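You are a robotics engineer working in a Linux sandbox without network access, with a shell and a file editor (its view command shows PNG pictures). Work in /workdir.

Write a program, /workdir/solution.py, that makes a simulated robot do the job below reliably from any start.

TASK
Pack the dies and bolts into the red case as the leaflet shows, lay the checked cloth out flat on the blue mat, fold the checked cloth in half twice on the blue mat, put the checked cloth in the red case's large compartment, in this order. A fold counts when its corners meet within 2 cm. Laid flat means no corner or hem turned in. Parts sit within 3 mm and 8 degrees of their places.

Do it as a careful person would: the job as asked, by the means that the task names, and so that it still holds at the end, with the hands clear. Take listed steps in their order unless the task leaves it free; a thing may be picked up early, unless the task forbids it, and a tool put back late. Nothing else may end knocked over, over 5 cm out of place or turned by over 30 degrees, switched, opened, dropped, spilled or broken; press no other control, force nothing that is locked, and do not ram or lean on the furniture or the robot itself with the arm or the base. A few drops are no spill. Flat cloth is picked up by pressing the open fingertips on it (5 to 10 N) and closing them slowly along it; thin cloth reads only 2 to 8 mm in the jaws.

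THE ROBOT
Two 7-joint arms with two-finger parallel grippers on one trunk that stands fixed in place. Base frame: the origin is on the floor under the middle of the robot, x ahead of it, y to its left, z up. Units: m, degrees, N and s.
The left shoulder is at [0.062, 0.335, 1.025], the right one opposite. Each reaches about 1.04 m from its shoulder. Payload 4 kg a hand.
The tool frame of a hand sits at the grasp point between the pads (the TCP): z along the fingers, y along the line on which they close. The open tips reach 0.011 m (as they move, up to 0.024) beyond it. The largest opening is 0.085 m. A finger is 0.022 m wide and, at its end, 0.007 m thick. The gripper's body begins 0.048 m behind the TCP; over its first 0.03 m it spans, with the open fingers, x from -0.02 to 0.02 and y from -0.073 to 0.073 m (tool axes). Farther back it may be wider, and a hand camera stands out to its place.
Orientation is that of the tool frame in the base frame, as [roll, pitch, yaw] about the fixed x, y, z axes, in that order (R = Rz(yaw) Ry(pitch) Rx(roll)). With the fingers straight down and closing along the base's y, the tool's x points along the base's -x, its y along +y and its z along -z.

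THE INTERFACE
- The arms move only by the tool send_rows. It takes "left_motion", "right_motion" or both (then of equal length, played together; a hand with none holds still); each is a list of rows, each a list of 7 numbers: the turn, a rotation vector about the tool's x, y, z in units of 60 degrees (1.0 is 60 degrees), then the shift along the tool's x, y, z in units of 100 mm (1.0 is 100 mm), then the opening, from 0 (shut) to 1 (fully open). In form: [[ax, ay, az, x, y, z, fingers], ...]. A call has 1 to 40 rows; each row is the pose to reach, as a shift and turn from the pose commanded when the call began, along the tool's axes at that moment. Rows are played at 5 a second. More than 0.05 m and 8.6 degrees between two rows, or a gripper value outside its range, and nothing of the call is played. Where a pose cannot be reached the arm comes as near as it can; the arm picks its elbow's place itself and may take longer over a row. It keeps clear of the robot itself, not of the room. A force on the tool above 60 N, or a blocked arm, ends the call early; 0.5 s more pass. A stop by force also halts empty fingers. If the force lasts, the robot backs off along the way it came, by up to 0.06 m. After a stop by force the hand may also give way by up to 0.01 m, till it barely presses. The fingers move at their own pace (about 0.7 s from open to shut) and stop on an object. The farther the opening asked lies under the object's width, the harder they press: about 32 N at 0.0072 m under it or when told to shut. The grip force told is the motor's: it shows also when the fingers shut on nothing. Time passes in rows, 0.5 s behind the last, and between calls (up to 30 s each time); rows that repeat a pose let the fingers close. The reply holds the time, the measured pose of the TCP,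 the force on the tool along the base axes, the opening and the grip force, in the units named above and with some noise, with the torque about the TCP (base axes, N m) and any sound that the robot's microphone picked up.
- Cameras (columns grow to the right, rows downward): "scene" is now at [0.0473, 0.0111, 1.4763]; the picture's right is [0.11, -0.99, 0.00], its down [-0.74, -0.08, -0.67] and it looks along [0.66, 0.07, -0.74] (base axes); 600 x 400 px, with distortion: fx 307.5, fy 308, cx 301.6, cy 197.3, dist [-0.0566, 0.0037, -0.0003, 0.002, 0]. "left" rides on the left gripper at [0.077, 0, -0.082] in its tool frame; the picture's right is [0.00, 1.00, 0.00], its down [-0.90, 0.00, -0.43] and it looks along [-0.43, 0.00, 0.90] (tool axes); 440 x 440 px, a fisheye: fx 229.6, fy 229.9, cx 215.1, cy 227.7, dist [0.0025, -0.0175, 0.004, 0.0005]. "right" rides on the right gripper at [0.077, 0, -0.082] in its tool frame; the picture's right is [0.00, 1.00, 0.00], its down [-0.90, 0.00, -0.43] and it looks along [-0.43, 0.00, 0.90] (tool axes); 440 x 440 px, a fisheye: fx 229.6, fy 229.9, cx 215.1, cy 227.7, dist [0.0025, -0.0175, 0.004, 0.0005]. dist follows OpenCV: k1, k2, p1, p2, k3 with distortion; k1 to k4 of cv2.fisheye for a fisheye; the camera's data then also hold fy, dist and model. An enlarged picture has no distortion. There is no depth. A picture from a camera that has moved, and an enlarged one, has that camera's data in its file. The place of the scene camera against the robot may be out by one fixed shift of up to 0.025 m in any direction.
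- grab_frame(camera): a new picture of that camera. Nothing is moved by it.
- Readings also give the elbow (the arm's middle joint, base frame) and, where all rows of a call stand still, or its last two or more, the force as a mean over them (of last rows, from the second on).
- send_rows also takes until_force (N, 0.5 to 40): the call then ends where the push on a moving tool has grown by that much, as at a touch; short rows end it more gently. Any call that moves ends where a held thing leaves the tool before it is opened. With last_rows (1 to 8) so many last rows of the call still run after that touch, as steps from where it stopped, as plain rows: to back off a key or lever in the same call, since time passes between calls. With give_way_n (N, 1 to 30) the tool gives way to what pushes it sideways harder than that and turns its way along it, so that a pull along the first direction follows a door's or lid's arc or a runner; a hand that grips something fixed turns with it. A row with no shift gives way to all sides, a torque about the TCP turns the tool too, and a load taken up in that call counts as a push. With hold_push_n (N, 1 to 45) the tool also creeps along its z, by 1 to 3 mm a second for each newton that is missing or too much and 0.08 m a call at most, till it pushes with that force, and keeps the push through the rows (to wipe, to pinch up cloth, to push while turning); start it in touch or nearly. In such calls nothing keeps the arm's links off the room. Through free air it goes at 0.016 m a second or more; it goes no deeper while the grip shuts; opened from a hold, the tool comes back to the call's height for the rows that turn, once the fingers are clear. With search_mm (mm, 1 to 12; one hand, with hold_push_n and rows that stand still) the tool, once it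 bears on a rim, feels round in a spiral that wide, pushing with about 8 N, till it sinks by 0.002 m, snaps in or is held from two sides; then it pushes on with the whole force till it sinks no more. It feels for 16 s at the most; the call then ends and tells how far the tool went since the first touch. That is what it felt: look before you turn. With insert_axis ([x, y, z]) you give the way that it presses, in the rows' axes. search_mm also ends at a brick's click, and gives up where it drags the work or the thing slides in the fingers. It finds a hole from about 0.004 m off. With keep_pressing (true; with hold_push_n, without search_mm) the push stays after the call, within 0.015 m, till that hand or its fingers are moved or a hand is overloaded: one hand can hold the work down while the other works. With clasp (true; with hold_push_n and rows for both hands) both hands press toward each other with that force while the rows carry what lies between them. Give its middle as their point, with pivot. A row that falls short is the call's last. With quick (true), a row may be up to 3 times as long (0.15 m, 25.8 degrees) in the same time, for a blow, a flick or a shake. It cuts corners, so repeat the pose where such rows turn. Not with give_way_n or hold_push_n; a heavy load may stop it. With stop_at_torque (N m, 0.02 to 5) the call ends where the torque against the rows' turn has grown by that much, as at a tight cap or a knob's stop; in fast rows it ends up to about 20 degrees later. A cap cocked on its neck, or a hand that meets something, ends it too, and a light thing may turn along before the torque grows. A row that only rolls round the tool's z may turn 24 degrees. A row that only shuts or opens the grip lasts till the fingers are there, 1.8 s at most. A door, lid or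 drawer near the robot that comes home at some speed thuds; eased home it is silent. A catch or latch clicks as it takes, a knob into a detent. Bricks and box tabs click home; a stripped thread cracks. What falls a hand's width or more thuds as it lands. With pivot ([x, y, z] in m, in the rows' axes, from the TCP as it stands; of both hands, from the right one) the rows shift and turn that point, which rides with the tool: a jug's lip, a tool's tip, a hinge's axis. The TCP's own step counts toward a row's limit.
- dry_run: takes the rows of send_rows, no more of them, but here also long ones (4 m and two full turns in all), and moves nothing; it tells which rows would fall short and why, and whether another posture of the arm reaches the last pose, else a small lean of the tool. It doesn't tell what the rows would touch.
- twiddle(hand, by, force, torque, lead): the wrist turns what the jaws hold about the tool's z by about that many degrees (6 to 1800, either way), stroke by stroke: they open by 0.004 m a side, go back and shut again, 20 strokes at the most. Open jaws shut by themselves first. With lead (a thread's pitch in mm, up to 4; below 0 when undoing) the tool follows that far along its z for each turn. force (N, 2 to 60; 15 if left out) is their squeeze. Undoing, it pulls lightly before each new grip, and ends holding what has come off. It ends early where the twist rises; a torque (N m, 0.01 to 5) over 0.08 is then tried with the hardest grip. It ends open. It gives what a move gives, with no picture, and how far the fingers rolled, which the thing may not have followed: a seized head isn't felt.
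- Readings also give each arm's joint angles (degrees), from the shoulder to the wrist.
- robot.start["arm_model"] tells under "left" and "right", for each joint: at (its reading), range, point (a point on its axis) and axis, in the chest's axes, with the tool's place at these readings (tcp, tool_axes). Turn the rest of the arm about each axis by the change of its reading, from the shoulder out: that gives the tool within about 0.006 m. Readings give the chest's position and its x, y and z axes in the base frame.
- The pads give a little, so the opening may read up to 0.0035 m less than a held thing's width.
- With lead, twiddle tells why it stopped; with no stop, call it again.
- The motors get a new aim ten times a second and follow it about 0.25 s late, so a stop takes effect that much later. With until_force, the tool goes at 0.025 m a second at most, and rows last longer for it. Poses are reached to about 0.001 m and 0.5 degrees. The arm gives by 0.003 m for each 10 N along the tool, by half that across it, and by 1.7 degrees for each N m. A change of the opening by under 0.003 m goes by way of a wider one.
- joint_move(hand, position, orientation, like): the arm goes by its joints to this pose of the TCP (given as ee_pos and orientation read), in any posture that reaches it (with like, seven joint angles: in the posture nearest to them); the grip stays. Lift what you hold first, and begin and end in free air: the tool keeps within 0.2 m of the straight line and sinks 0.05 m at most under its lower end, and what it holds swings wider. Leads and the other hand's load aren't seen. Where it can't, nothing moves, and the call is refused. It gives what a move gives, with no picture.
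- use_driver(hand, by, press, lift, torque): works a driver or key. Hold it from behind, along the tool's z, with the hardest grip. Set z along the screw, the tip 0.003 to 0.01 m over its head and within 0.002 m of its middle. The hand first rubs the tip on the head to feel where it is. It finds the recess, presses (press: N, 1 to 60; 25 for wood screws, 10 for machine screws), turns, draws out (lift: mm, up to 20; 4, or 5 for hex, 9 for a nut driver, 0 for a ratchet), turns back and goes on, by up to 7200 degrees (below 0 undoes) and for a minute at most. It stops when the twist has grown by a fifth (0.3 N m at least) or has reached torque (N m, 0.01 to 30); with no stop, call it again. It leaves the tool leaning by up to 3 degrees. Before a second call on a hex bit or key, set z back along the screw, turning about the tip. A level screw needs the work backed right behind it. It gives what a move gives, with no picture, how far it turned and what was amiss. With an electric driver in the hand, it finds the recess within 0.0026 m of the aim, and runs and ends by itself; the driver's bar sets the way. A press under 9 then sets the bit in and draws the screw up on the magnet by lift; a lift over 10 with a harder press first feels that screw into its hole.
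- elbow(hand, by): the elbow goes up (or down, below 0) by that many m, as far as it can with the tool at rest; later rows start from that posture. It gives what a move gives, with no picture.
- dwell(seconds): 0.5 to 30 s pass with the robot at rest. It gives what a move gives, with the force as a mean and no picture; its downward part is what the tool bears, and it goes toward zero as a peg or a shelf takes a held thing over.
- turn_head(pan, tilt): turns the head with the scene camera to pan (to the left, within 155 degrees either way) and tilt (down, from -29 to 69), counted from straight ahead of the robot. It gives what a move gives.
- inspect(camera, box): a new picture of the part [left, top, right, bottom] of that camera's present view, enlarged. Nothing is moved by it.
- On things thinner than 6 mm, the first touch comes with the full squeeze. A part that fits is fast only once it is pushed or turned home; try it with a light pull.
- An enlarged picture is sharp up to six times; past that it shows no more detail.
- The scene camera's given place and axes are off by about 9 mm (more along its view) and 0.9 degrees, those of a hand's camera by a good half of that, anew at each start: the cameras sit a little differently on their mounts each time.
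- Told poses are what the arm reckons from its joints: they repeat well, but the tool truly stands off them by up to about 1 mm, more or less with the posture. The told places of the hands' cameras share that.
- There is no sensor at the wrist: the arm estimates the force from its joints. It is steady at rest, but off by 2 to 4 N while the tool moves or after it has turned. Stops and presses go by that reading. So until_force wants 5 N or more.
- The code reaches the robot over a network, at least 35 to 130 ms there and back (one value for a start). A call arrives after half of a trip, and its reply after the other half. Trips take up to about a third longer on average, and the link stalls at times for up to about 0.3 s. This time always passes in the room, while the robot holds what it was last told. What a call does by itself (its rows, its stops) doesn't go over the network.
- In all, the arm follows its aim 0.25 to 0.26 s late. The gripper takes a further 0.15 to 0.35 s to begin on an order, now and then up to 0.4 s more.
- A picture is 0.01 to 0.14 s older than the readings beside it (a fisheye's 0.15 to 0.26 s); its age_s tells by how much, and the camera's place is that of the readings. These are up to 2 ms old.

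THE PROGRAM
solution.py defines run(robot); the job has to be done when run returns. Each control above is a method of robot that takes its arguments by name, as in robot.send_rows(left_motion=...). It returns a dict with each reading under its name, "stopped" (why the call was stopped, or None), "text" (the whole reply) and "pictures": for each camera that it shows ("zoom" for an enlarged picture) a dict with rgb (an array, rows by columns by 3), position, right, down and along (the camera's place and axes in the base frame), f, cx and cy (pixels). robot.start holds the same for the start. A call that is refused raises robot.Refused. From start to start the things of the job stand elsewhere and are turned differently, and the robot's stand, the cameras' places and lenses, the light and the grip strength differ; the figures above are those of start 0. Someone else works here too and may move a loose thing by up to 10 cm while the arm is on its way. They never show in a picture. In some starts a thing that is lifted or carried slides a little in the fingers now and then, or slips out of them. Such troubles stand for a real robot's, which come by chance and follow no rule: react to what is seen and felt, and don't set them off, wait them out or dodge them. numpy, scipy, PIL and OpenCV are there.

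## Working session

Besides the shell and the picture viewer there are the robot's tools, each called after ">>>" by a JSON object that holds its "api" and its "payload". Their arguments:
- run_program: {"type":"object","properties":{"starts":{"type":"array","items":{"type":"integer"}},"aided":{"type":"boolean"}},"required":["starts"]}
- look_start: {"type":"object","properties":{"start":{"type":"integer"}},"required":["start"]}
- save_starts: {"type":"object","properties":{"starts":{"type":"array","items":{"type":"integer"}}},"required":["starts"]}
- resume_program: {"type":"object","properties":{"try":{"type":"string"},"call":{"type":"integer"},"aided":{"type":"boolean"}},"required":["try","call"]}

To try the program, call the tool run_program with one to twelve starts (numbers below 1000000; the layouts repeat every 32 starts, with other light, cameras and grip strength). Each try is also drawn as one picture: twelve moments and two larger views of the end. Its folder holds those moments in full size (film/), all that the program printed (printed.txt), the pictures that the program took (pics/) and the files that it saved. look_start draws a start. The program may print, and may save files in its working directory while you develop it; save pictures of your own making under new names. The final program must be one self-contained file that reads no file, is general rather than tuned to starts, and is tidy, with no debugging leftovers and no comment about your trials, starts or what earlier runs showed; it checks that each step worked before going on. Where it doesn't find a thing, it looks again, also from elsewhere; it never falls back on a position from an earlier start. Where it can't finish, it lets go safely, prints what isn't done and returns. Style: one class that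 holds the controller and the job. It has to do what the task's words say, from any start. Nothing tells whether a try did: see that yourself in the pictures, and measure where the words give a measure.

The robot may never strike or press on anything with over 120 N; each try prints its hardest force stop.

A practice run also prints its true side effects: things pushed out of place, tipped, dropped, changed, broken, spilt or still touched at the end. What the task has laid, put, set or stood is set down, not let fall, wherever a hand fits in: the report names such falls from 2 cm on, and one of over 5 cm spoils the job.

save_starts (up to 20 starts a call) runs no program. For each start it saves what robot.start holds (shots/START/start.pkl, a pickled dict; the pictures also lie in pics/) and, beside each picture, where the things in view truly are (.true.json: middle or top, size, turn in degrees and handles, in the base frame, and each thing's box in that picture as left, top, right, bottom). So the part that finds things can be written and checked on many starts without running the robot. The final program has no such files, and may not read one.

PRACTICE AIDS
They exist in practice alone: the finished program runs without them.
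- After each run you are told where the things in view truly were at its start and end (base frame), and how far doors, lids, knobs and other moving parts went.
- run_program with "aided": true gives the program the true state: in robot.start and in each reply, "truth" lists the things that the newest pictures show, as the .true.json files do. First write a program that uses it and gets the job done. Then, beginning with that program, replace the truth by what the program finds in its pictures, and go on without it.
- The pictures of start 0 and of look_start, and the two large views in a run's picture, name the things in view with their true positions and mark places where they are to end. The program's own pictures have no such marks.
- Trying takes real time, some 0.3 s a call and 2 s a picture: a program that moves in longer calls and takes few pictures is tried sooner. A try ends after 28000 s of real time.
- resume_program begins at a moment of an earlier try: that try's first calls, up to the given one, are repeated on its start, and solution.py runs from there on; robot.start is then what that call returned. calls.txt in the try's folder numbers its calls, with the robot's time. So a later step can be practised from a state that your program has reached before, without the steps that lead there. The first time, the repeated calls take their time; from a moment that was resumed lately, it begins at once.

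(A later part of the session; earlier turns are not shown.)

```bash
cd /workdir && cat src/20_vision.py src/40_cloth.py
```

```text
    # ------------------------------------------------------------------ cameras

    def prepare(self, picture, camera):
        return dict(picture, camera=camera, rgb=np.asarray(picture["rgb"], np.float32))

    def camera_pose(self, picture):
        """Where the camera of a picture truly stood, and its axes (right, down, along)."""
        axes = np.column_stack([picture["right"], picture["down"], picture["along"]])
        place, axes = self.to_table(picture["camera"], picture["position"], axes)
        return self.remount(picture["camera"], place, axes)

    def remount(self, camera, place, axes):
        mount = self.mount[camera]
        return place + axes @ mount[:3], axes @ Rotation.from_rotvec(mount[3:]).as_matrix()

    def camera_on_tool(self, hand):
        """The told place and axes of a hand's camera in the tool frame."""
        place, axes = self.camera_pose(self.first_pictures[hand])
        pose = self.pose(hand)
        return (place - pose[:3]) @ tool_axes(pose), tool_axes(pose).T @ axes

    def project(self, picture, points, camera_pose=None):
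        """The pixels (column, row) at which points show in a picture."""
        place, axes = camera_pose or self.camera_pose(picture)
        seen = (points - place) @ axes
        if picture.get("model") == "fisheye":
            off_axis = np.maximum(length(seen[..., :2]), 1e-9)
            angle = np.minimum(np.arctan2(off_axis, seen[..., 2]), 1.5)
            bent = angle * np.polyval([*picture["dist"][::-1], 1], angle ** 2)
            flat = seen[..., :2] * (bent / off_axis)[..., None]
        else:
            flat = seen[..., :2] / np.maximum(seen[..., 2:], 1e-3)
            if "dist" in picture:
                k1, k2, _, _, k3 = picture["dist"]
                flat = flat * np.polyval([k3, k2, k1, 1], np.minimum(length(flat), 1.6) ** 2)[..., None]
        focus = (picture["f"], picture.get("fy", picture["f"]))
        return flat * focus + (picture["cx"], picture["cy"])

    def colours(self, picture, points):
        return sample(picture["rgb"], self.project(picture, points))

    def photograph(self, camera):
        return self.prepare(self.call("grab_frame", camera=camera)["pictures"][camera], camera)

    def enlarge(self, hand, points):
        """An enlarged picture, from a hand's camera, of the space around the given points."""
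        pose, (place, axes) = self.pose(hand), self.lens[hand]
        camera = self.remount(hand, pose[:3] + tool_axes(pose) @ place, tool_axes(pose) @ axes)
        whole = self.first_pictures[hand]
        pixels = self.project(whole, points.reshape(-1, 3), camera)
        size = np.array(whole["rgb"].shape[1::-1])
        low = np.clip(pixels.min(0), 0, size - 40)
        box = np.concatenate([low, np.clip(pixels.max(0), low + 40, size)]).round().astype(int)
        reply = self.call("inspect", camera=hand, box=box.tolist())
        return self.prepare(reply["pictures"]["zoom"], hand)

    def viewpoint(self, hand, target, radius, distance, turn=0.0, slant=0.0):
        """A pose from which the camera sees a disc on the table past the open fingers.

        It comes as near as the arm allows to the wished turn of the hand from the arm's
        direction, and to the wished slant of the line of sight from the vertical."""
        turns, slants = combinations(np.arange(-120, 121, 15), np.arange(-15, 61, 5)).T
        lens_tilt = np.degrees(np.arcsin(-self.lens[hand][1][0, 2]))
        tilt = lens_tilt + min(11 - np.degrees(np.arctan2(radius, distance)), 0)
        sight = (Rotation.from_euler("z", self.outward(hand, target), degrees=True)
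                 * Rotation.from_euler("y", -slants[:, None], degrees=True))
        tool = (sight * Rotation.from_euler("z", turns[:, None], degrees=True)
                * Rotation.from_euler("xy", (180, -tilt), degrees=True))
        places = at_height(target, 0) + sight.apply(UP) * distance - tool.apply(self.lens[hand][0])
        poses = poses_from(places, tool, OPEN)
        cost = 0.3 * np.abs(turns - turn) + np.abs(slants - slant)
        good = self.usable(hand, poses, 0.03) & (poses[:, Z] > 0.09) & (poses[:, PITCH] < 70)
        if not good.any():
            raise RuntimeError(f"the {hand} hand finds no place to look from")
        return poses[good][np.argmin(cost[good])]

    # ------------------------------------------------------------------ the workplace

    def find_mat(self, pictures):
        """Sets the table frame roughly from the blue patch in the pictures, if it is there."""
        step = 0.005
        ground = level_grid((0.5, 0), (0.7, 1.0), step)
        for frame in self.frame.values():
            frame[:] = 0, 0, USUAL_TABLE_HEIGHT, 0
        blue = np.any([is_mat(self.colours(p, at_height(ground, 0))) for p in pictures], axis=0)
        patch = largest_patch(cv2.morphologyEx(blue.astype(np.uint8), cv2.MORPH_OPEN, disc(2)))
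        if patch.sum() * step ** 2 < 2.4 * MAT_HALF.prod():
            return False
        centre, sides, angle = cv2.minAreaRect(ground[patch].astype(np.float32))
        heading = bearing(centre) + wrap(angle - bearing(centre), 90)
        for frame in self.frame.values():
            frame[:] = *centre, USUAL_TABLE_HEIGHT, heading
        return bool(np.abs(np.array(sides) - MAT_HALF.sum()).max() < 0.07)

    def find_table_ends(self, pictures):
        """Finds where the table top's colour ends to either side: a wall may stand there."""
        step = 0.004
        for index, side in enumerate((-1, 1)):
            strip = level_grid((-0.03, MAT_HALF[1] + 0.33), (0.15, 0.32), step) * (1, side)
            ends = []
            for picture in pictures:
                rgb = self.colours(picture, at_height(strip, 0))
                tint = np.where(rgb.max(-1) > 50, redness(rgb), np.nan)
                drop = np.nan_to_num(tint[:, :-6] - tint[:, 6:])
                share = ((drop > 0.04) & (tint[:, :-6] < 0.12) & (tint[:, 6:] < -0.01)).mean(0)
                wide = np.flatnonzero(share > 0.6)
                if len(wide):
                    ends.append(abs(strip[0, int(wide[wide < wide[0] + 8].mean()) + 3, 1]))
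            if ends:
                self.table_ends[index] = side * np.median(ends)

    def mat_edges(self, picture, reach):
        """Points on the mat's edges, the edges' directions, and the pixels where they show."""
        outward = np.repeat(direction(np.arange(4) * 90.0), 40, axis=0)
        along = turned(outward, 90)
        points = (outward + along * np.tile(np.linspace(-0.93, 0.93, 40), 4)[:, None]) * MAT_HALF
        offsets = np.linspace(-reach, reach, 61)
        lines = at_height(points[:, None] + outward[:, None] * offsets[:, None], MAT_TOP)
        rgb = self.colours(picture, lines)
        blue = np.nan_to_num(rgb[..., 2] - rgb[..., 0])
        inner, outer = np.median(blue[:, :12], axis=1), np.median(blue[:, -12:], axis=1)
        share = (blue - outer[:, None]) / np.maximum(inner - outer, 1)[:, None]
        edge = (np.clip(2 * share - 0.5, 0, 1).sum(1) - 30.5) * (offsets[1] - offsets[0])
        good = (is_mat(rgb[:, :12]).all(1) & ~is_mat(rgb[:, -12:]).any(1)
                & (rgb[:, -12:].min((1, 2)) > 0.7 * rgb[:, 0, 1]))
        pixels = self.project(picture, at_height(points + outward * edge[:, None], MAT_TOP))
        return points[good], along[good], pixels[good]

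    def calibrate(self, hand, pictures):
        """Fits the table frame and the camera's seat to the mat's edges in the pictures."""
        def misfit(values):
            self.frame[hand], self.mount[hand] = values[:4], values[4:10]
            errors = [values[4:7] / 0.02, values[7:10] / 0.03, values[10:] / 0.5]
            for picture, (points, along, pixels) in zip(pictures, edges):
                here = self.project(picture, at_height(points, MAT_TOP))
                ahead = self.project(picture, at_height(points + 0.002 * along, MAT_TOP))
                errors.append(((pixels - here) * turned(unit(ahead - here), 90)).sum(1) + values[10])
            return np.concatenate(errors)

        values = np.concatenate([self.frame[hand], self.mount[hand], [0]])
        for reach in (0.04, 0.02, 0.01, 0.008):
            edges = [self.mat_edges(picture, reach) for picture in pictures]
            values = least_squares(misfit, values, loss="soft_l1", f_scale=0.3, x_scale="jac").x
            errors = misfit(values)
        if len(errors) < 150 or np.median(np.abs(errors)) > 0.6:
            raise RuntimeError(f"the {hand} camera's pictures of the mat do not agree")
        return errors

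    def off_walls(self, pose):
        """The pose moved so far from the walls that the hand can turn right round."""
        pose = np.array(pose, float)
        pose[Y] = np.clip(pose[Y], self.table_ends[0] + 0.15, self.table_ends[1] - 0.15)
        return pose

    def resting_pose(self, hand):
        """A pose on the hand's own side in which the arm is out of the other one's way."""
        shoulder = self.shoulder(hand)
        aside = 0.12 * np.sign(shoulder[Y] - self.shoulder(self.other(hand))[Y])
        return self.off_walls([shoulder[X] + 0.38, shoulder[Y] + aside, 0.2, 0, 0, 0, OPEN])

    def find_workplace(self):
        """Finds the mat and the walls, brings the arms into working posture, and calibrates."""
        pictures = list(self.first_pictures.values())
        pan, tilt = self.readings["head pan, tilt"]
        for turn in (25, -25, 60, -60, None):
            if self.find_mat(pictures):
                break
            if turn is None:
                raise RuntimeError("the blue mat is not to be seen")
            self.call("turn_head", pan=pan + turn, tilt=tilt)
            pictures.append(self.photograph("scene"))
        self.find_table_ends(pictures)
        self.near_hand, self.far_hand = sorted(HANDS, key=lambda h: length(self.shoulder(h)[:2]))
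        for hand in (self.far_hand, self.near_hand):
            pose = self.pose(hand)
            if self.off_walls(pose)[Y] != pose[Y]:
                self.move({hand: [self.off_walls(pose)]})
            self.rest[hand] = self.resting_pose(hand)
            self.swing_to(hand, self.rest[hand], self.postures(hand, self.rest[hand][None])[0][0])
        for hand in (self.far_hand, self.near_hand):
            views = [self.first_pictures[hand]]
            for distance, turn, slant in ((0.27, -75, 0), (0.33, 0, 40), (0.27, 75, 0)):
                self.take_turn(hand, self.viewpoint(hand, np.zeros(2), 0.15, distance, turn, slant))
                views.append(self.photograph(hand))
            self.calibrate(hand, views)
        self.find_table_ends(views)

    def take_turn(self, hand, goal, height=0.11):
        """Takes one hand to a pose, the other one having made room."""
        other = self.other(hand)
        if length(self.pose(other)[:3] - self.rest[other][:3]) > 0.05:
            self.travel({other: self.rest[other]})
        return self.travel({hand: goal}, height)

    # ------------------------------------------------------------------ seeing the cloth

    def look_at_cloth(self):
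        """Looks down on the mat and makes out the cloth on it."""
        hand, other = self.near_hand, self.far_hand
        self.travel({hand: self.viewpoint(hand, np.zeros(2), 0.17, 0.36), other: self.rest[other]})
        picture = self.enlarge(hand, at_height(level_grid((0, 0), MAT_HALF, 0.03), 0))
        return self.cloth_in(picture)

    def cloth_in(self, picture):
        step = 0.001
        ground = level_grid((0, 0), MAT_HALF - 0.004, step)
        blue = cv2.GaussianBlur(blueness(self.colours(picture, at_height(ground, 0.004))), (0, 0), 0.8)
        mat, pale = np.nanmedian(blue[blue > 0.19]), np.nanmedian(blue[blue <= 0.19])
        mask = (blue < 0.35 * mat + 0.65 * pale).astype(np.uint8)
        mask = largest_patch(cv2.morphologyEx(mask, cv2.MORPH_OPEN, disc(1))).astype(np.uint8)
        contours = cv2.findContours(mask, cv2.RETR_EXTERNAL, cv2.CHAIN_APPROX_NONE)[0]
        if not contours or cv2.contourArea(contours[0]) < 1500:
            return None
        outline = ground[contours[0][:, 0, 1], contours[0][:, 0, 0]]
        area = cv2.contourArea(outline.astype(np.float32), oriented=True)
        outline = ndimage.gaussian_filter1d(outline[::int(np.sign(area))], 1.2, axis=0, mode="wrap")
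        return Cloth(picture, outline, abs(area), self.tips_of(picture, outline))

    def tips_of(self, picture, outline):
        """The places where the outline, which runs anticlockwise, turns sharply."""
        ahead = bearing(np.roll(outline, -14, axis=0) - outline)
        turn = wrap(ahead - bearing(outline - np.roll(outline, 14, axis=0)))
        tips = []
        peaks = (turn > 30) & (turn >= ndimage.maximum_filter1d(turn, 29, mode="wrap"))
        for index in np.flatnonzero(peaks):
            near = np.roll(outline, -index, axis=0)
            if tips and length(tips[-1].point - near[0]) < 0.01:
                continue
            first, last = bearing(near[22] - near[4]), bearing(near[-22] - near[-4])
            angle = (last - first) % 360
            tip = Tip(near[0], first + angle / 2, angle, False)
            tips.append(tip._replace(corner=self.is_corner(picture, tip)))
        return tips

    # ------------------------------------------------------------------ handling the cloth

    def touching(self, point, headings, pitches, gap=PINCH_GAP):
        """Rows of poses in which the fingertips just touch down at a point."""
        headings, pitches = np.broadcast_arrays(np.atleast_1d(headings), pitches)
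        poses = np.zeros((len(headings), 7))
        poses[:, HEADING], poses[:, PITCH], poses[:, GAP] = headings, pitches, gap
        heel = -0.008 * np.clip(pitches / 8, -1, 1)
        axes = tool_axes(poses)
        poses[:, :3] = point - axes[:, :, 2] * tip_reach(gap) - axes[:, :, 0] * heel[:, None]
        return poses

    def pinch_choices(self, hand, point, along, period=180.0, weight=1.0):
        """Usable poses with the fingertips at a point, and their costs, the best first.

        The best one is upright and has the heading `along`, counted with that period."""
        headings, pitches = combinations(along + np.arange(0, 360, 15.0), np.arange(0, 66, 5)).T
        poses = self.touching(point, headings, pitches)
        cost = (weight * np.abs(wrap(headings - along, period)) + 1.5 * pitches
                + 0.1 * np.abs(wrap(headings - self.outward(hand, point))))
        good = self.usable(hand, poses) & self.usable(hand, changed(poses, UP * 0.04))
        order = np.argsort(cost[good])
        return poses[good][order], cost[good][order]

    def pair_up(self, choices, apart=0.012):
        """The cheapest poses, one from each hand's choices, that keep the arms apart."""
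        if not all(len(poses) for poses, _ in choices.values()):
            return None, np.inf
        balls = {}
        for hand, (poses, _) in choices.items():
            balls[hand], radii = self.arm_balls(hand, self.postures(hand, poses[:50])[0], poses[:50])
        room = self.arms_clearance(balls["left"][:, None], balls["right"][None], radii)
        cost = choices["left"][1][:50, None] + choices["right"][1][:50]
        cost = np.where(room > apart, cost, np.inf)
        left, right = np.unravel_index(np.argmin(cost), cost.shape)
        return {"left": choices["left"][0][left], "right": choices["right"][0][right]}, cost.min()

    def pinch(self, poses):
        """Presses open fingertips on the cloth and shuts them slowly; True if all have cloth."""
        self.travel({hand: changed(pose, UP * 0.006) for hand, pose in poses.items()}, 0.08)
        shares = (1, 1, 1, 0.75, 0.5, 0.25, 0, 0)
        self.move({hand: [changed(self.pose(hand), gap=share * pose[GAP]) for share in shares]
                   for hand, pose in poses.items()}, hold_push_n=7)
        self.move({hand: [changed(self.pose(hand), UP * 0.02)] for hand in poses}, step=0.01)
        return all(self.has_cloth(hand) for hand in poses)

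    def has_cloth(self, hand):
        return self.width(hand) > 0.0007

    def holding_at(self, hand, point, heading):
        """The handiest pose with the shut fingertips at a point and about the given heading."""
        poses, _ = self.pinch_choices(hand, point, heading, 360)
        if not len(poses):
            raise RuntimeError(f"the {hand} hand cannot take the cloth there")
        return changed(poses[0], gap=0)

    def let_go(self, hands):
        poses = {hand: changed(self.pose(hand), gap=PINCH_GAP + 0.006) for hand in hands}
        self.move({hand: [pose, pose, changed(pose, UP * 0.015), changed(pose, UP * 0.05)]
                   for hand, pose in poses.items()})

    def trail(self, hand, heading):
        """Lifts the cloth in one hand and trails it out along a diagonal of the mat."""
        way = direction(heading)
        now = self.pose(hand)
        points = [at_height(now[:2], 0.2), at_height(-0.2 * way, 0.38),
                  at_height(0.16 * way, 0.04), at_height(0.18 * way, 0.008)]
        poses = [self.holding_at(hand, point, self.outward(hand, point)) for point in points]
        self.ready_elbow(hand, poses)
        self.move({hand: poses}, step=0.035)
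        self.let_go([hand])

    def plan_pair(self, tips, across):
        """Poses for the two hands to pinch two tips, and their cost."""
        plans = []
        for pair in (tips, tips[::-1]):
            points = [tip.point + 0.016 * direction(tip.inward) for tip in pair]
            swing = abs(wrap(bearing(points[0] - points[1]) - across))
            if swing < 110:
                poses, cost = self.pair_up({
                    hand: self.pinch_choices(hand, at_height(point, MAT_TOP), tip.inward)
                    for hand, point, tip in zip(HANDS, points, pair)})
                plans.append((cost + 0.3 * swing, poses, pair))
        return min(plans, key=lambda plan: plan[0])

    def lay_out(self, pair, across):
        """Lifts the cloth in both hands, draws it taut and lays it down, trailing it."""
        side, back = direction(across), direction(across - 90)
        turn = {hand: self.pose(hand)[HEADING] - tip.inward for hand, tip in zip(HANDS, pair)}

        def both(ahead, height, span, final=False):
            poses = {}
            for hand, sign in zip(HANDS, (1, -1)):
                point = at_height(ahead * back + sign * span / 2 * side, height)
                heading = across - 90 - sign * 45
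                if final:
                    heading += np.clip(wrap(turn[hand]), -60, 60)
                poses[hand] = self.holding_at(hand, point, heading)
            return poses

        def through(*stations, **options):
            return self.move({hand: [s[hand] for s in stations] for hand in HANDS}, **options)

        span = min(length(pair[0].point - pair[1].point) - 0.03, 0.3)
        high = both(0.1, 0.31, max(span, 0.14))
        through(high, step=0.035)
        stopped = through({hand: changed(high[hand], at_height(sign * side * (0.38 - span) / 2, 0))
                           for hand, sign in zip(HANDS, (1, -1))}, step=0.005, until_force=6)
        span = max(span, 0.14) + sum(sign * (self.pose(hand) - high[hand])[:2] @ side
                    for hand, sign in zip(HANDS, (1, -1))) - 0.012
        self.note("stretched", span, stopped, [self.width(h) for h in HANDS])
        self.peek()
        through(both(0.18, 0.30, span), both(0.165, 0.26, span), both(-0.09, 0.03, span, True),
                both(-0.125, 0.005, span, True), step=0.03)
        self.let_go(HANDS)

    def spread_step(self, cloth):
        plans = []
        for pair in itertools.combinations(cloth.tips, 2):
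            apart = length(pair[0].point - pair[1].point)
            if apart > 0.1:
                plans.append((self.pair_merit(cloth, pair), pair))
        plans.sort(key=lambda plan: -plan[0])
        plans = [(merit, *self.plan_pair(pair, 90)) for merit, pair in plans[:6]]
        merit, cost, poses, pair = max(plans, key=lambda plan: plan[0] - 0.3 * plan[1])
        self.note("pair", merit, cost, poses, pair)
        if self.pinch(poses):
            self.lay_out(pair, 90)
        else:
            self.note("missed", [self.width(h) for h in HANDS])
            self.let_go(HANDS)
```

```bash
cd /workdir && cat exp/dev.py exp/e3.py tools/build.py tools/ed.py tools/mont.py tools/common.py
```

```text
import time, json, pickle, traceback
np.set_printoptions(precision=4, suppress=True, linewidth=200)
class Dev(DieSetJob):
    def __init__(self, robot):
        self.n=0; self.t0=time.time(); self.log=open('log.txt','w'); self.pics=0
        super().__init__(robot)
    def note(self,*a):
        print(f"[{self.n} {self.readings['clock']:.0f}s {time.time()-self.t0:.0f}r]",*a,file=self.log,flush=True)
    def state(self):
        return {k:v for k,v in self.__dict__.items() if k not in('robot','log','readings','first_pictures','t0','pics')}
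    def call(self,control,**kw):
        self.n+=1
        r=super().call(control,**kw)
        if control in('grab_frame','inspect'):
            p=dict(next(iter(r['pictures'].values())),camera=kw['camera'])
            pickle.dump(dict(pic=p,state=self.state(),readings={k:v for k,v in self.readings.items() if k!='pictures'}),open(f'p{self.n:03d}.pkl','wb'))
            self.note(' ',control,kw)
        else:
            hs=[h for h in HANDS if h+'_motion' in kw or kw.get('hand')==h]
            self.note(' ',control,{k:(len(v) if 'motion' in k else v) for k,v in kw.items() if k not in('position','orientation','like','hand')},*[f"{h[0]}{self.pose(h).round(4)} F{r[h+'_ft_force']} w{r[h+'_gripper_width']} g{r[h+'_grasp_force']}" for h in hs],(r['stopped'] or '')[:150],{k:v for k,v in r.items() if not k.startswith(('left_','right_','chest','head')) and 'joints allow' not in k and k not in('stopped','text','clock','truth','pictures')} or '')
        return r
    def true(self,name):
        return [t for t in self.readings.get('truth',[]) if name in t['name']]
    def tt(self,p): return self.to_table(self.near_hand,p,np.eye(3))[0]
    def own(self):
        c=self.true('checked cloth')
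        return np.array([self.tt(p) for p in c[0]['own_corners']]) if c else np.full((4,3),9.)
    def peek(self,box=None):
        p=self.first_pictures['scene']
        px=self.project(p,np.array([[-.2,.25,0],[-.2,-.25,0],[.2,.25,.36],[.2,-.25,.36]]) if box is None else np.array(box))
        self.call('inspect',camera='scene',box=[int(v) for v in (*np.maximum(px.min(0),0),*np.minimum(px.max(0),(600,400)))])
    def look_at_cloth(self,*a,**k):
        c=super().look_at_cloth(*a,**k); t=self.true('checked cloth')
        self.note('CLOTH',c and (round(c.area,4),[(t.point.round(3),round(t.angle),t.corner) for t in c.tips]),self.own().round(3).tolist(),t and (t[0]['lies_open'],t[0]['top_z']))
        return c
class E3(Dev):
    def which(self,tip):
        d=length(self.own()[:,:2]-tip.point); return np.argmin(d) if d.min()<0.014 else -1
    def is_corner(self,picture,tip): return bool(self.which(tip)>=0)
    def pair_merit(self,cloth,pair):
        a,b=[self.which(t) for t in pair]
        return 100*(a>=0)+100*(b>=0)+(200 if min(a,b)>=0 and (a-b)%2 else -60 if min(a,b)>=0 else 0)+300*min(length(pair[0].point-pair[1].point),.27)
    def clear_mat(self,T):
        k=0;h='left'
        for t in T:
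            if 'die' in t['name'] and 'case' not in t['name'] and self.tt(t['centre'])[1]<0.2:
                c=self.tt(t['centre']); g=np.array([c[0],c[1],.03 if 'bolt' not in t['name'] else .045,self.outward(h,c),0,0,.06])
                self.travel({h:changed(g,UP*.07)}); self.enlarge(h,c+.035*combinations((-1,1),(-1,1),(-.5,1)))
                d=np.array([-.17+.045*(k%2),.26+.05*(k//2),.075,0,0,0,0]);k+=1
                self.move({h:[g,changed(g,gap=0),changed(g,gap=0),changed(g,UP*.07,gap=0)]}); self.enlarge(h,self.pose(h)[:3]+.035*combinations((-1,1),(-1,1),(-1.5,.5)))
                self.move({h:[changed(d,z=.1),d,changed(d,gap=.06),changed(d,gap=.06)]})
def run(robot):
    s=E3(robot); T=robot.start['truth']
    try:
        s.find_workplace(); s.note(s.frame,s.mount,s.table_ends,[t for t in T if t['name']=='blue mat'])
        h='left'
        for c,turn,sl in(((-.05,.31),0,10),((-.05,.1),0,10),((-.05,.31),45,35)):
            c=np.array(c);s.take_turn(h,s.viewpoint(h,c,.15,.3,turn,sl)); s.enlarge(h,at_height(level_grid(c,(.16,.14),.02),0))
        c=np.array((.14,.28));s.take_turn(h,s.viewpoint(h,c,.13,.3,0,10)); s.enlarge(h,at_height(level_grid(c,(.15,.16),.02),0))
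        s.clear_mat(T)
        s.readings['truth']=T; C=s.own(); mid=s.tt(s.true('checked cloth')[0]['centre'])
        p=C[3]+unit(mid-C[3])*.018 if int(robot.start['pictures']['scene']['f']*10)%3 else mid
        p[2]=0;s.note('heap',p,mid)
        s.pinch({h:s.pinch_choices(h,p,0)[0][0]})
        s.trail(h,-135)
        for k in range(4):
            c=s.look_at_cloth()
            if k==3 or s.true('checked cloth')[0]['lies_open']>.97: break
            s.spread_step(c)
    except Exception: s.note(traceback.format_exc()); print('EXC')
import sys,glob
src=''.join(open(f).read() for f in sorted(glob.glob('/workdir/src/*.py')))
open('/workdir/tools/core.py','w').write(src)
for f in sys.argv[1:]: src+='\n'+open(f).read()
open('/workdir/solution.py','w').write(src)
def sub(f,a,b,new):
    f='/workdir/'+f;s=open(f).read();i=s.index(a);j=s.index(b,i+1) if b else len(s);open(f,'w').write(s[:i]+new+s[j:])
def rep(f,a,new):
    f='/workdir/'+f;s=open(f).read();assert s.count(a)==1,(s.count(a),a);open(f,'w').write(s.replace(a,new))
import sys,cv2,numpy as np
def mont(ims,cols,out,scale=1,labels=None):
    ims=[cv2.resize(i,None,fx=scale,fy=scale,interpolation=cv2.INTER_CUBIC if scale>1 else cv2.INTER_AREA) if scale!=1 else i.copy() for i in ims]
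    h=max(i.shape[0] for i in ims);w=max(i.shape[1] for i in ims)
    rows=(len(ims)+cols-1)//cols
    M=np.zeros((rows*h,cols*w,3),np.uint8)
    for k,i in enumerate(ims):
        if i.ndim==2: i=cv2.cvtColor(i,cv2.COLOR_GRAY2BGR)
        if labels: cv2.putText(i,str(labels[k]),(3,14),0,0.45,(0,255,255),1)
        M[k//cols*h:k//cols*h+i.shape[0],k%cols*w:k%cols*w+i.shape[1]]=i
    cv2.imwrite(out,M)
if __name__=='__main__':
    out,cols,scale=sys.argv[1],int(sys.argv[2]),float(sys.argv[3])
    fs=sys.argv[4:]
    mont([cv2.imread(f) for f in fs],cols,out,scale,[f.replace('/pics','')[-28:] for f in fs])
import json,pickle,numpy as np,cv2
def truth(s):
    T={}
    for c in ['scene','left','right']:
        for t in json.load(open(f'/workdir/shots/{s}/pics/000_{c}.true.json'))['things']:
            T[(t['name'],tuple(t.get('centre',t.get('top'))))]=t
    return list(T.values())
def start(s): return pickle.load(open(f'/workdir/shots/{s}/start.pkl','rb'))
def loadpic(path):
    path=path.replace('.png','').replace('.json','')
    d=json.load(open(path+'.json'))
    for k in ('position','right','down','along','dist'):
        if k in d: d[k]=np.array(d[k],float)
    d['rgb']=cv2.imread(path+'.png')[:,:,::-1].copy()
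    return d
```

>>> {"api": "run_program", "payload": {"starts": [0,2,4,7,9,12,13,19], "aided": true}}

```text
start 0: the program ran to its end; ended at 166 s after 67 calls; force stops 0; side effects: none; picture: runs/006_start0/film.png
truly, at the start (base frame, m): small socket die middle [0.655, 0.152, 0.753], turned -171.0 degrees; small spigot die middle [0.769, 0.407, 0.751], turned -178.0 degrees; medium socket die middle [0.614, 0.371, 0.752], turned 76.0 degrees; medium spigot die middle [0.58, 0.109, 0.754], turned -173.0 degrees; large socket die middle [0.651, 0.44, 0.753], turned 52.0 degrees; large spigot die middle [0.711, 0.267, 0.753], turned -32.0 degrees; die bolt middle [0.615, 0.31, 0.761], turned -170.0 degrees; die bolt middle [0.56, 0.465, 0.761], turned -113.0 degrees; checked cloth middle [0.848, 0.345, 0.755], its own corners [[0.811, 0.43, 0.741], [0.884, 0.404, 0.746], [0.824, 0.227, 0.743], [0.753, 0.369, 0.742]], 31% lying open; blue mat top [0.697, 0.06, 0.742], turned -90.0 degrees; red case's large compartment top [0.629, -0.245, 0.744], turned -90.0 degrees
truly, at the end (base frame, m): small socket die middle [0.529, 0.255, 0.755], turned 139.0 degrees; small spigot die middle [0.769, 0.407, 0.751], turned -178.0 degrees; medium socket die middle [0.614, 0.371, 0.752], turned 76.0 degrees; medium spigot die middle [0.617, 0.269, 0.752], turned -139.0 degrees; large socket die middle [0.651, 0.44, 0.753], turned 52.0 degrees; large spigot die middle [0.711, 0.267, 0.753], turned -32.0 degrees; die bolt middle [0.615, 0.31, 0.761], turned -170.0 degrees; die bolt middle [0.56, 0.465, 0.761], turned -113.0 degrees; checked cloth middle [0.613, 0.094, 0.746], its own corners [[0.54, -0.084, 0.754], [0.689, 0.12, 0.759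], [0.639, 0.266, 0.768], [0.743, 0.043, 0.75]], 55% lying open; blue mat top [0.697, 0.06, 0.742], turned -90.0 degrees; red case's large compartment top [0.629, -0.245, 0.744], turned -90.0 degrees; red die case middle [0.692, -0.245, 0.752], turned -90.0 degrees; leaflet middle [1.022, 0.085, 0.873], turned -85.0 degrees

start 2: the program ran to its end; ended at 184 s after 72 calls; force stops 0; side effects: none; picture: runs/006_start2/film.png
truly, at the start (base frame, m): small socket die middle [0.524, 0.412, 0.751], turned 63.0 degrees; small spigot die middle [0.761, 0.435, 0.751], turned 141.0 degrees; medium socket die middle [0.599, 0.409, 0.752], turned -135.0 degrees; medium spigot die middle [0.694, 0.192, 0.754], turned -161.0 degrees; large socket die middle [0.573, 0.159, 0.755], turned -97.0 degrees; large spigot die middle [0.583, 0.31, 0.753], turned 54.0 degrees; die bolt middle [0.662, 0.449, 0.761], turned -168.0 degrees; die bolt middle [0.645, 0.107, 0.763], turned 40.0 degrees; checked cloth middle [0.824, 0.31, 0.757], its own corners [[0.779, 0.392, 0.744], [0.85, 0.369, 0.742], [0.792, 0.195, 0.743], [0.743, 0.319, 0.743]], 26% lying open; blue mat top [0.697, 0.06, 0.742], turned -90.0 degrees; red case's large compartment top [0.629, -0.245, 0.744], turned -90.0 degrees; red die case middle [0.692, -0.245, 0.752], turned -90.0 degrees
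truly, at the end (base frame, m): small socket die middle [0.524, 0.414, 0.751], turned 64.0 degrees; small spigot die middle [0.761, 0.435, 0.751], turned 141.0 degrees; medium socket die middle [0.599, 0.409, 0.752], turned -135.0 degrees; medium spigot die middle [0.52, 0.382, 0.752], turned 116.0 degrees; large socket die middle [0.546, 0.343, 0.761], turned -123.0 degrees; large spigot die middle [0.583, 0.31, 0.753], turned 54.0 degrees; die bolt middle [0.662, 0.449, 0.761], turned -168.0 degrees; die bolt middle [0.529, 0.351, 0.748], turned 50.0 degrees; checked cloth middle [0.694, 0.141, 0.752], its own corners [[0.761, 0.089, 0.744], [0.584, 0.129, 0.769], [0.76, 0.117, 0.745], [0.752, 0.209, 0.742]], 32% lying open; blue mat top [0.697, 0.06, 0.742], turned -90.0 degrees; red case's large compartment top [0.629, -0.245, 0.744], turned -90.0 degrees; red die case middle [0.692, -0.245, 0.752], turned -90.0 degrees; leaflet middle [1.032, 0.17, 0.873], turned -91.0 degrees

start 4: the program ran to its end; ended at 88 s after 36 calls; force stops 0; side effects: none; picture: runs/006_start4/film.png
truly, at the start (base frame, m): small socket die middle [0.692, 0.46, 0.751], turned -163.0 degrees; small spigot die middle [0.568, 0.158, 0.753], turned 110.0 degrees; medium socket die middle [0.516, 0.31, 0.752], turned 93.0 degrees; medium spigot die middle [0.736, 0.265, 0.752], turned -91.0 degrees; large socket die middle [0.615, 0.418, 0.753], turned -166.0 degrees; large spigot die middle [0.609, 0.29, 0.753], turned 169.0 degrees; die bolt middle [0.552, 0.371, 0.761], turned 34.0 degrees; die bolt middle [0.74, 0.352, 0.761], turned -72.0 degrees; checked cloth middle [0.851, 0.351, 0.758], its own corners [[0.829, 0.436, 0.744], [0.881, 0.409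, 0.743], [0.794, 0.253, 0.741], [0.768, 0.373, 0.741]], 27% lying open; blue mat top [0.697, 0.06, 0.742], turned -90.0 degrees; red case's large compartment top [0.629, -0.245, 0.744], turned -90.0 degrees
truly, at the end (base frame, m): small socket die middle [0.692, 0.46, 0.751], turned -163.0 degrees; small spigot die middle [0.527, 0.319, 0.775], turned 120.0 degrees; medium socket die middle [0.516, 0.31, 0.752], turned 93.0 degrees; medium spigot die middle [0.736, 0.265, 0.752], turned -91.0 degrees; large socket die middle [0.615, 0.418, 0.753], turned -166.0 degrees; large spigot die middle [0.609, 0.29, 0.753], turned 169.0 degrees; die bolt middle [0.552, 0.371, 0.761], turned 34.0 degrees; die bolt middle [0.74, 0.352, 0.761], turned -72.0 degrees; checked cloth middle [0.85, 0.351, 0.758], its own corners [[0.829, 0.438, 0.745], [0.881, 0.409, 0.743], [0.794, 0.253, 0.741], [0.769, 0.382, 0.741]], 27% lying open; blue mat top [0.697, 0.06, 0.742], turned -90.0 degrees; red case's large compartment top [0.629, -0.245, 0.744], turned -90.0 degrees; red die case middle [0.692, -0.245, 0.752], turned -90.0 degrees
EXC

start 7: the program ran to its end; ended at 164 s after 73 calls; force stops 0; side effects: dc medium spigot on the floor; picture: runs/006_start7/film.png
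truly, at the start (base frame, m): small socket die middle [0.731, 0.3, 0.751], turned -147.0 degrees; small spigot die middle [0.557, 0.25, 0.752], turned -169.0 degrees; medium socket die middle [0.696, 0.134, 0.754], turned -175.0 degrees; medium spigot die middle [0.696, 0.229, 0.754], turned 180.0 degrees; large socket die middle [0.619, 0.326, 0.753], turned -88.0 degrees; large spigot die middle [0.686, 0.441, 0.753], turned -125.0 degrees; die bolt middle [0.581, 0.453, 0.761], turned -49.0 degrees; die bolt middle [0.508, 0.212, 0.761], turned -26.0 degrees; checked cloth middle [0.849, 0.273, 0.757], its own corners [[0.819, 0.361, 0.743], [0.884, 0.325, 0.744], [0.816, 0.166, 0.743], [0.758, 0.283, 0.746]], 29% lying open; blue mat top [0.697, 0.06, 0.742], turned -90.0 degrees; red case's large compartment top [0.629, -0.245, 0.744], turned -90.0 degrees
truly, at the end (base frame, m): small socket die middle [0.731, 0.3, 0.751], turned -147.0 degrees; small spigot die middle [0.512, 0.259, 0.751], turned 137.0 degrees; medium socket die middle [0.589, 0.359, 0.752], turned 156.0 degrees; medium spigot die middle [-0.136, 0.402, 0.014], turned -88.0 degrees; large socket die middle [0.619, 0.326, 0.753], turned -89.0 degrees; large spigot die middle [0.686, 0.441, 0.753], turned -125.0 degrees; die bolt middle [0.581, 0.453, 0.761], turned -49.0 degrees; die bolt middle [0.57, 0.369, 0.761], turned -25.0 degrees; checked cloth middle [0.674, 0.058, 0.747], its own corners [[0.806, 0.165, 0.749], [0.8, -0.032, 0.743], [0.582, 0.03, 0.743], [0.547, 0.173, 0.749]], 73% lying open; blue mat top [0.697, 0.06, 0.742], turned -90.0 degrees; red case's large compartment top [0.629, -0.245, 0.744], turned -90.0 degrees; red die case middle [0.692, -0.245, 0.752],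 turned -90.0 degrees; leaflet middle [1.035, -0.006, 0.873], turned -107.0 degrees

start 9: the program ran to its end; ended at 176 s after 70 calls; force stops 0; side effects: none; picture: runs/006_start9/film.png
truly, at the start (base frame, m): small socket die middle [0.54, 0.316, 0.751], turned -68.0 degrees; small spigot die middle [0.511, 0.461, 0.751], turned 160.0 degrees; medium socket die middle [0.606, 0.364, 0.752], turned -45.0 degrees; medium spigot die middle [0.625, 0.223, 0.754], turned 134.0 degrees; large socket die middle [0.535, 0.193, 0.755], turned -95.0 degrees; large spigot die middle [0.724, 0.261, 0.753], turned -82.0 degrees; die bolt middle [0.7, 0.454, 0.761], turned -22.0 degrees; die bolt middle [0.578, 0.448, 0.761], turned -113.0 degrees; checked cloth middle [0.863, 0.301, 0.756], its own corners [[0.835, 0.383, 0.744], [0.898, 0.367, 0.742], [0.868, 0.161, 0.743], [0.779, 0.333, 0.741]], 30% lying open; blue mat top [0.697, 0.06, 0.742], turned -90.0 degrees; red case's large compartment top [0.629, -0.245, 0.744], turned -90.0 degrees; red die case middle [0.692, -0.245, 0.752], turned -90.0 degrees
truly, at the end (base frame, m): small socket die middle [0.613, 0.277, 0.751], turned -50.0 degrees; small spigot die middle [0.511, 0.461, 0.751], turned 160.0 degrees; medium socket die middle [0.606, 0.364, 0.752], turned -45.0 degrees; medium spigot die middle [0.533, 0.259, 0.752], turned 177.0 degrees; large socket die middle [0.584, 0.302, 0.753], turned -60.0 degrees; large spigot die middle [0.724, 0.261, 0.753], turned -82.0 degrees; die bolt middle [0.7, 0.454, 0.761], turned -22.0 degrees; die bolt middle [0.578, 0.448, 0.761], turned -113.0 degrees; checked cloth middle [0.605, 0.072, 0.751], its own corners [[0.684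, 0.188, 0.743], [0.629, 0.128, 0.748], [0.554, -0.058, 0.743], [0.67, 0.031, 0.743]], 31% lying open; blue mat top [0.697, 0.06, 0.742], turned -90.0 degrees; red case's large compartment top [0.629, -0.247, 0.744], turned -89.0 degrees; red die case middle [0.692, -0.247, 0.752], turned -89.0 degrees

start 12: the program ran to its end; ended at 92 s after 41 calls; force stops 0; side effects: dc small spigot on the floor; picture: runs/006_start12/film.png
truly, at the start (base frame, m): small socket die middle [0.667, 0.452, 0.751], turned 177.0 degrees; small spigot die middle [0.665, 0.158, 0.753], turned 128.0 degrees; medium socket die middle [0.579, 0.097, 0.754], turned -178.0 degrees; medium spigot die middle [0.594, 0.413, 0.752], turned -5.0 degrees; large socket die middle [0.609, 0.309, 0.753], turned -93.0 degrees; large spigot die middle [0.535, 0.288, 0.753], turned 85.0 degrees; die bolt middle [0.546, 0.392, 0.761], turned 74.0 degrees; die bolt middle [0.537, 0.429, 0.761], turned 42.0 degrees; checked cloth middle [0.828, 0.332, 0.757], its own corners [[0.83, 0.417, 0.745], [0.884, 0.374, 0.749], [0.742, 0.257, 0.741], [0.769, 0.372, 0.741]], 25% lying open; blue mat top [0.697, 0.06, 0.742], turned -90.0 degrees; red case's large compartment top [0.629, -0.245, 0.744], turned -90.0 degrees; red die case middle [0.692, -0.245, 0.752], turned -90.0 degrees
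truly, at the end (base frame, m): small socket die middle [0.667, 0.452, 0.751], turned 177.0 degrees; small spigot die middle [0.411, 0.056, 0.011], turned 39.0 degrees; medium socket die middle [0.568, 0.325, 0.752], turned -155.0 degrees; medium spigot die middle [0.594, 0.413, 0.752], turned -5.0 degrees; large socket die middle [0.609, 0.309, 0.753], turned -93.0 degrees; large spigot die middle [0.535, 0.287, 0.753], turned 86.0 degrees; die bolt middle [0.546, 0.392, 0.761], turned 74.0 degrees; die bolt middle [0.537, 0.429, 0.761], turned 42.0 degrees; checked cloth middle [0.828, 0.333, 0.756], its own corners [[0.83, 0.417, 0.745], [0.884, 0.374, 0.749], [0.742, 0.257, 0.741], [0.77, 0.369, 0.741]], 25% lying open; blue mat top [0.697, 0.06, 0.742], turned -90.0 degrees; red case's large compartment top [0.629, -0.245, 0.744], turned -90.0 degrees; red die case middle [0.692, -0.245, 0.752], turned -90.0 degrees; leaflet middle [1.05, 0.092, 0.873], turned -104.0 degrees
EXC

start 13: the program ran to its end; ended at 131 s after 53 calls; force stops 0; side effects: none; picture: runs/006_start13/film.png
truly, at the start (base frame, m): small socket die middle [0.718, 0.28, 0.751], turned -117.0 degrees; small spigot die middle [0.524, 0.177, 0.753], turned 163.0 degrees; medium socket die middle [0.7, 0.427, 0.752], turned 37.0 degrees; medium spigot die middle [0.627, 0.376, 0.752], turned 6.0 degrees; large socket die middle [0.549, 0.444, 0.753], turned -61.0 degrees; large spigot die middle [0.598, 0.316, 0.753], turned -105.0 degrees; die bolt middle [0.543, 0.299, 0.761], turned -114.0 degrees; die bolt middle [0.563, 0.262, 0.761], turned -148.0 degrees; checked cloth middle [0.851, 0.309, 0.756], its own corners [[0.821, 0.393, 0.746], [0.887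, 0.373, 0.745], [0.813, 0.199, 0.743], [0.759, 0.308, 0.741]], 26% lying open; blue mat top [0.697, 0.06, 0.742], turned -90.0 degrees; red case's large compartment top [0.629, -0.245, 0.744], turned -90.0 degrees; red die case middle [0.692, -0.245, 0.752], turned -90.0 degrees
truly, at the end (base frame, m): small socket die middle [0.718, 0.28, 0.751], turned -117.0 degrees; small spigot die middle [0.501, 0.313, 0.751], turned -176.0 degrees; medium socket die middle [0.7, 0.427, 0.752], turned 37.0 degrees; medium spigot die middle [0.627, 0.376, 0.752], turned 6.0 degrees; large socket die middle [0.549, 0.444, 0.753], turned -61.0 degrees; large spigot die middle [0.598, 0.316, 0.753], turned -105.0 degrees; die bolt middle [0.543, 0.299, 0.761], turned -114.0 degrees; die bolt middle [0.563, 0.262, 0.761], turned -148.0 degrees; checked cloth middle [0.85, 0.308, 0.755], its own corners [[0.821, 0.394, 0.747], [0.887, 0.373, 0.745], [0.813, 0.199, 0.743], [0.755, 0.308, 0.742]], 27% lying open; blue mat top [0.697, 0.06, 0.742], turned -90.0 degrees; red case's large compartment top [0.629, -0.245, 0.744], turned -90.0 degrees; red die case middle [0.692, -0.245, 0.752], turned -90.0 degrees; leaflet middle [1.036, -0.044, 0.873], turned -105.0 degrees

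start 19: the program ran to its end; ended at 98 s after 41 calls; force stops 0; side effects: none; picture: runs/006_start19/film.png
truly, at the start (base frame, m): small socket die middle [0.553, 0.272, 0.751], turned -146.0 degrees; small spigot die middle [0.67, 0.214, 0.753], turned -39.0 degrees; medium socket die middle [0.661, 0.447, 0.752], turned -75.0 degrees; medium spigot die middle [0.739, 0.26, 0.752], turned -175.0 degrees; large socket die middle [0.555, 0.43, 0.753], turned 38.0 degrees; large spigot die middle [0.589, 0.361, 0.753], turned -172.0 degrees; die bolt middle [0.54, 0.339, 0.761], turned -66.0 degrees; die bolt middle [0.74, 0.351, 0.761], turned 126.0 degrees; checked cloth middle [0.824, 0.358, 0.757], its own corners [[0.784, 0.428, 0.742], [0.849, 0.425, 0.744], [0.789, 0.257, 0.741], [0.74, 0.379, 0.741]], 26% lying open; blue mat top [0.697, 0.06, 0.742], turned -90.0 degrees; red case's large compartment top [0.629, -0.245, 0.744], turned -90.0 degrees; red die case middle [0.692, -0.245, 0.752], turned -90.0 degrees
truly, at the end (base frame, m): small socket die middle [0.553, 0.272, 0.751], turned -146.0 degrees; small spigot die middle [0.509, 0.382, 0.751], turned 39.0 degrees; medium socket die middle [0.661, 0.447, 0.752], turned -75.0 degrees; medium spigot die middle [0.568, 0.333, 0.752], turned 165.0 degrees; large socket die middle [0.555, 0.43, 0.753], turned 38.0 degrees; large spigot die middle [0.589, 0.362, 0.753], turned -172.0 degrees; die bolt middle [0.54, 0.339, 0.761], turned -66.0 degrees; die bolt middle [0.726, 0.356, 0.745], turned -129.0 degrees; checked cloth middle [0.823, 0.358, 0.757], its own corners [[0.784, 0.43, 0.743], [0.849, 0.425, 0.744], [0.789, 0.257, 0.741], [0.738, 0.382, 0.741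]], 27% lying open; blue mat top [0.697, 0.06, 0.742], turned -90.0 degrees; red case's large compartment top [0.629, -0.245, 0.744], turned -90.0 degrees; red die case middle [0.692, -0.245, 0.752], turned -90.0 degrees; leaflet middle [1.029, -0.057, 0.873], turned -84.0 degrees
EXC
```

```bash
ls /workdir/runs
```

```text
003_start0
004_start0
005_start10
005_start19
005_start25
006_start0
006_start12
006_start13
006_start19
006_start2
006_start4
006_start7
006_start9
```

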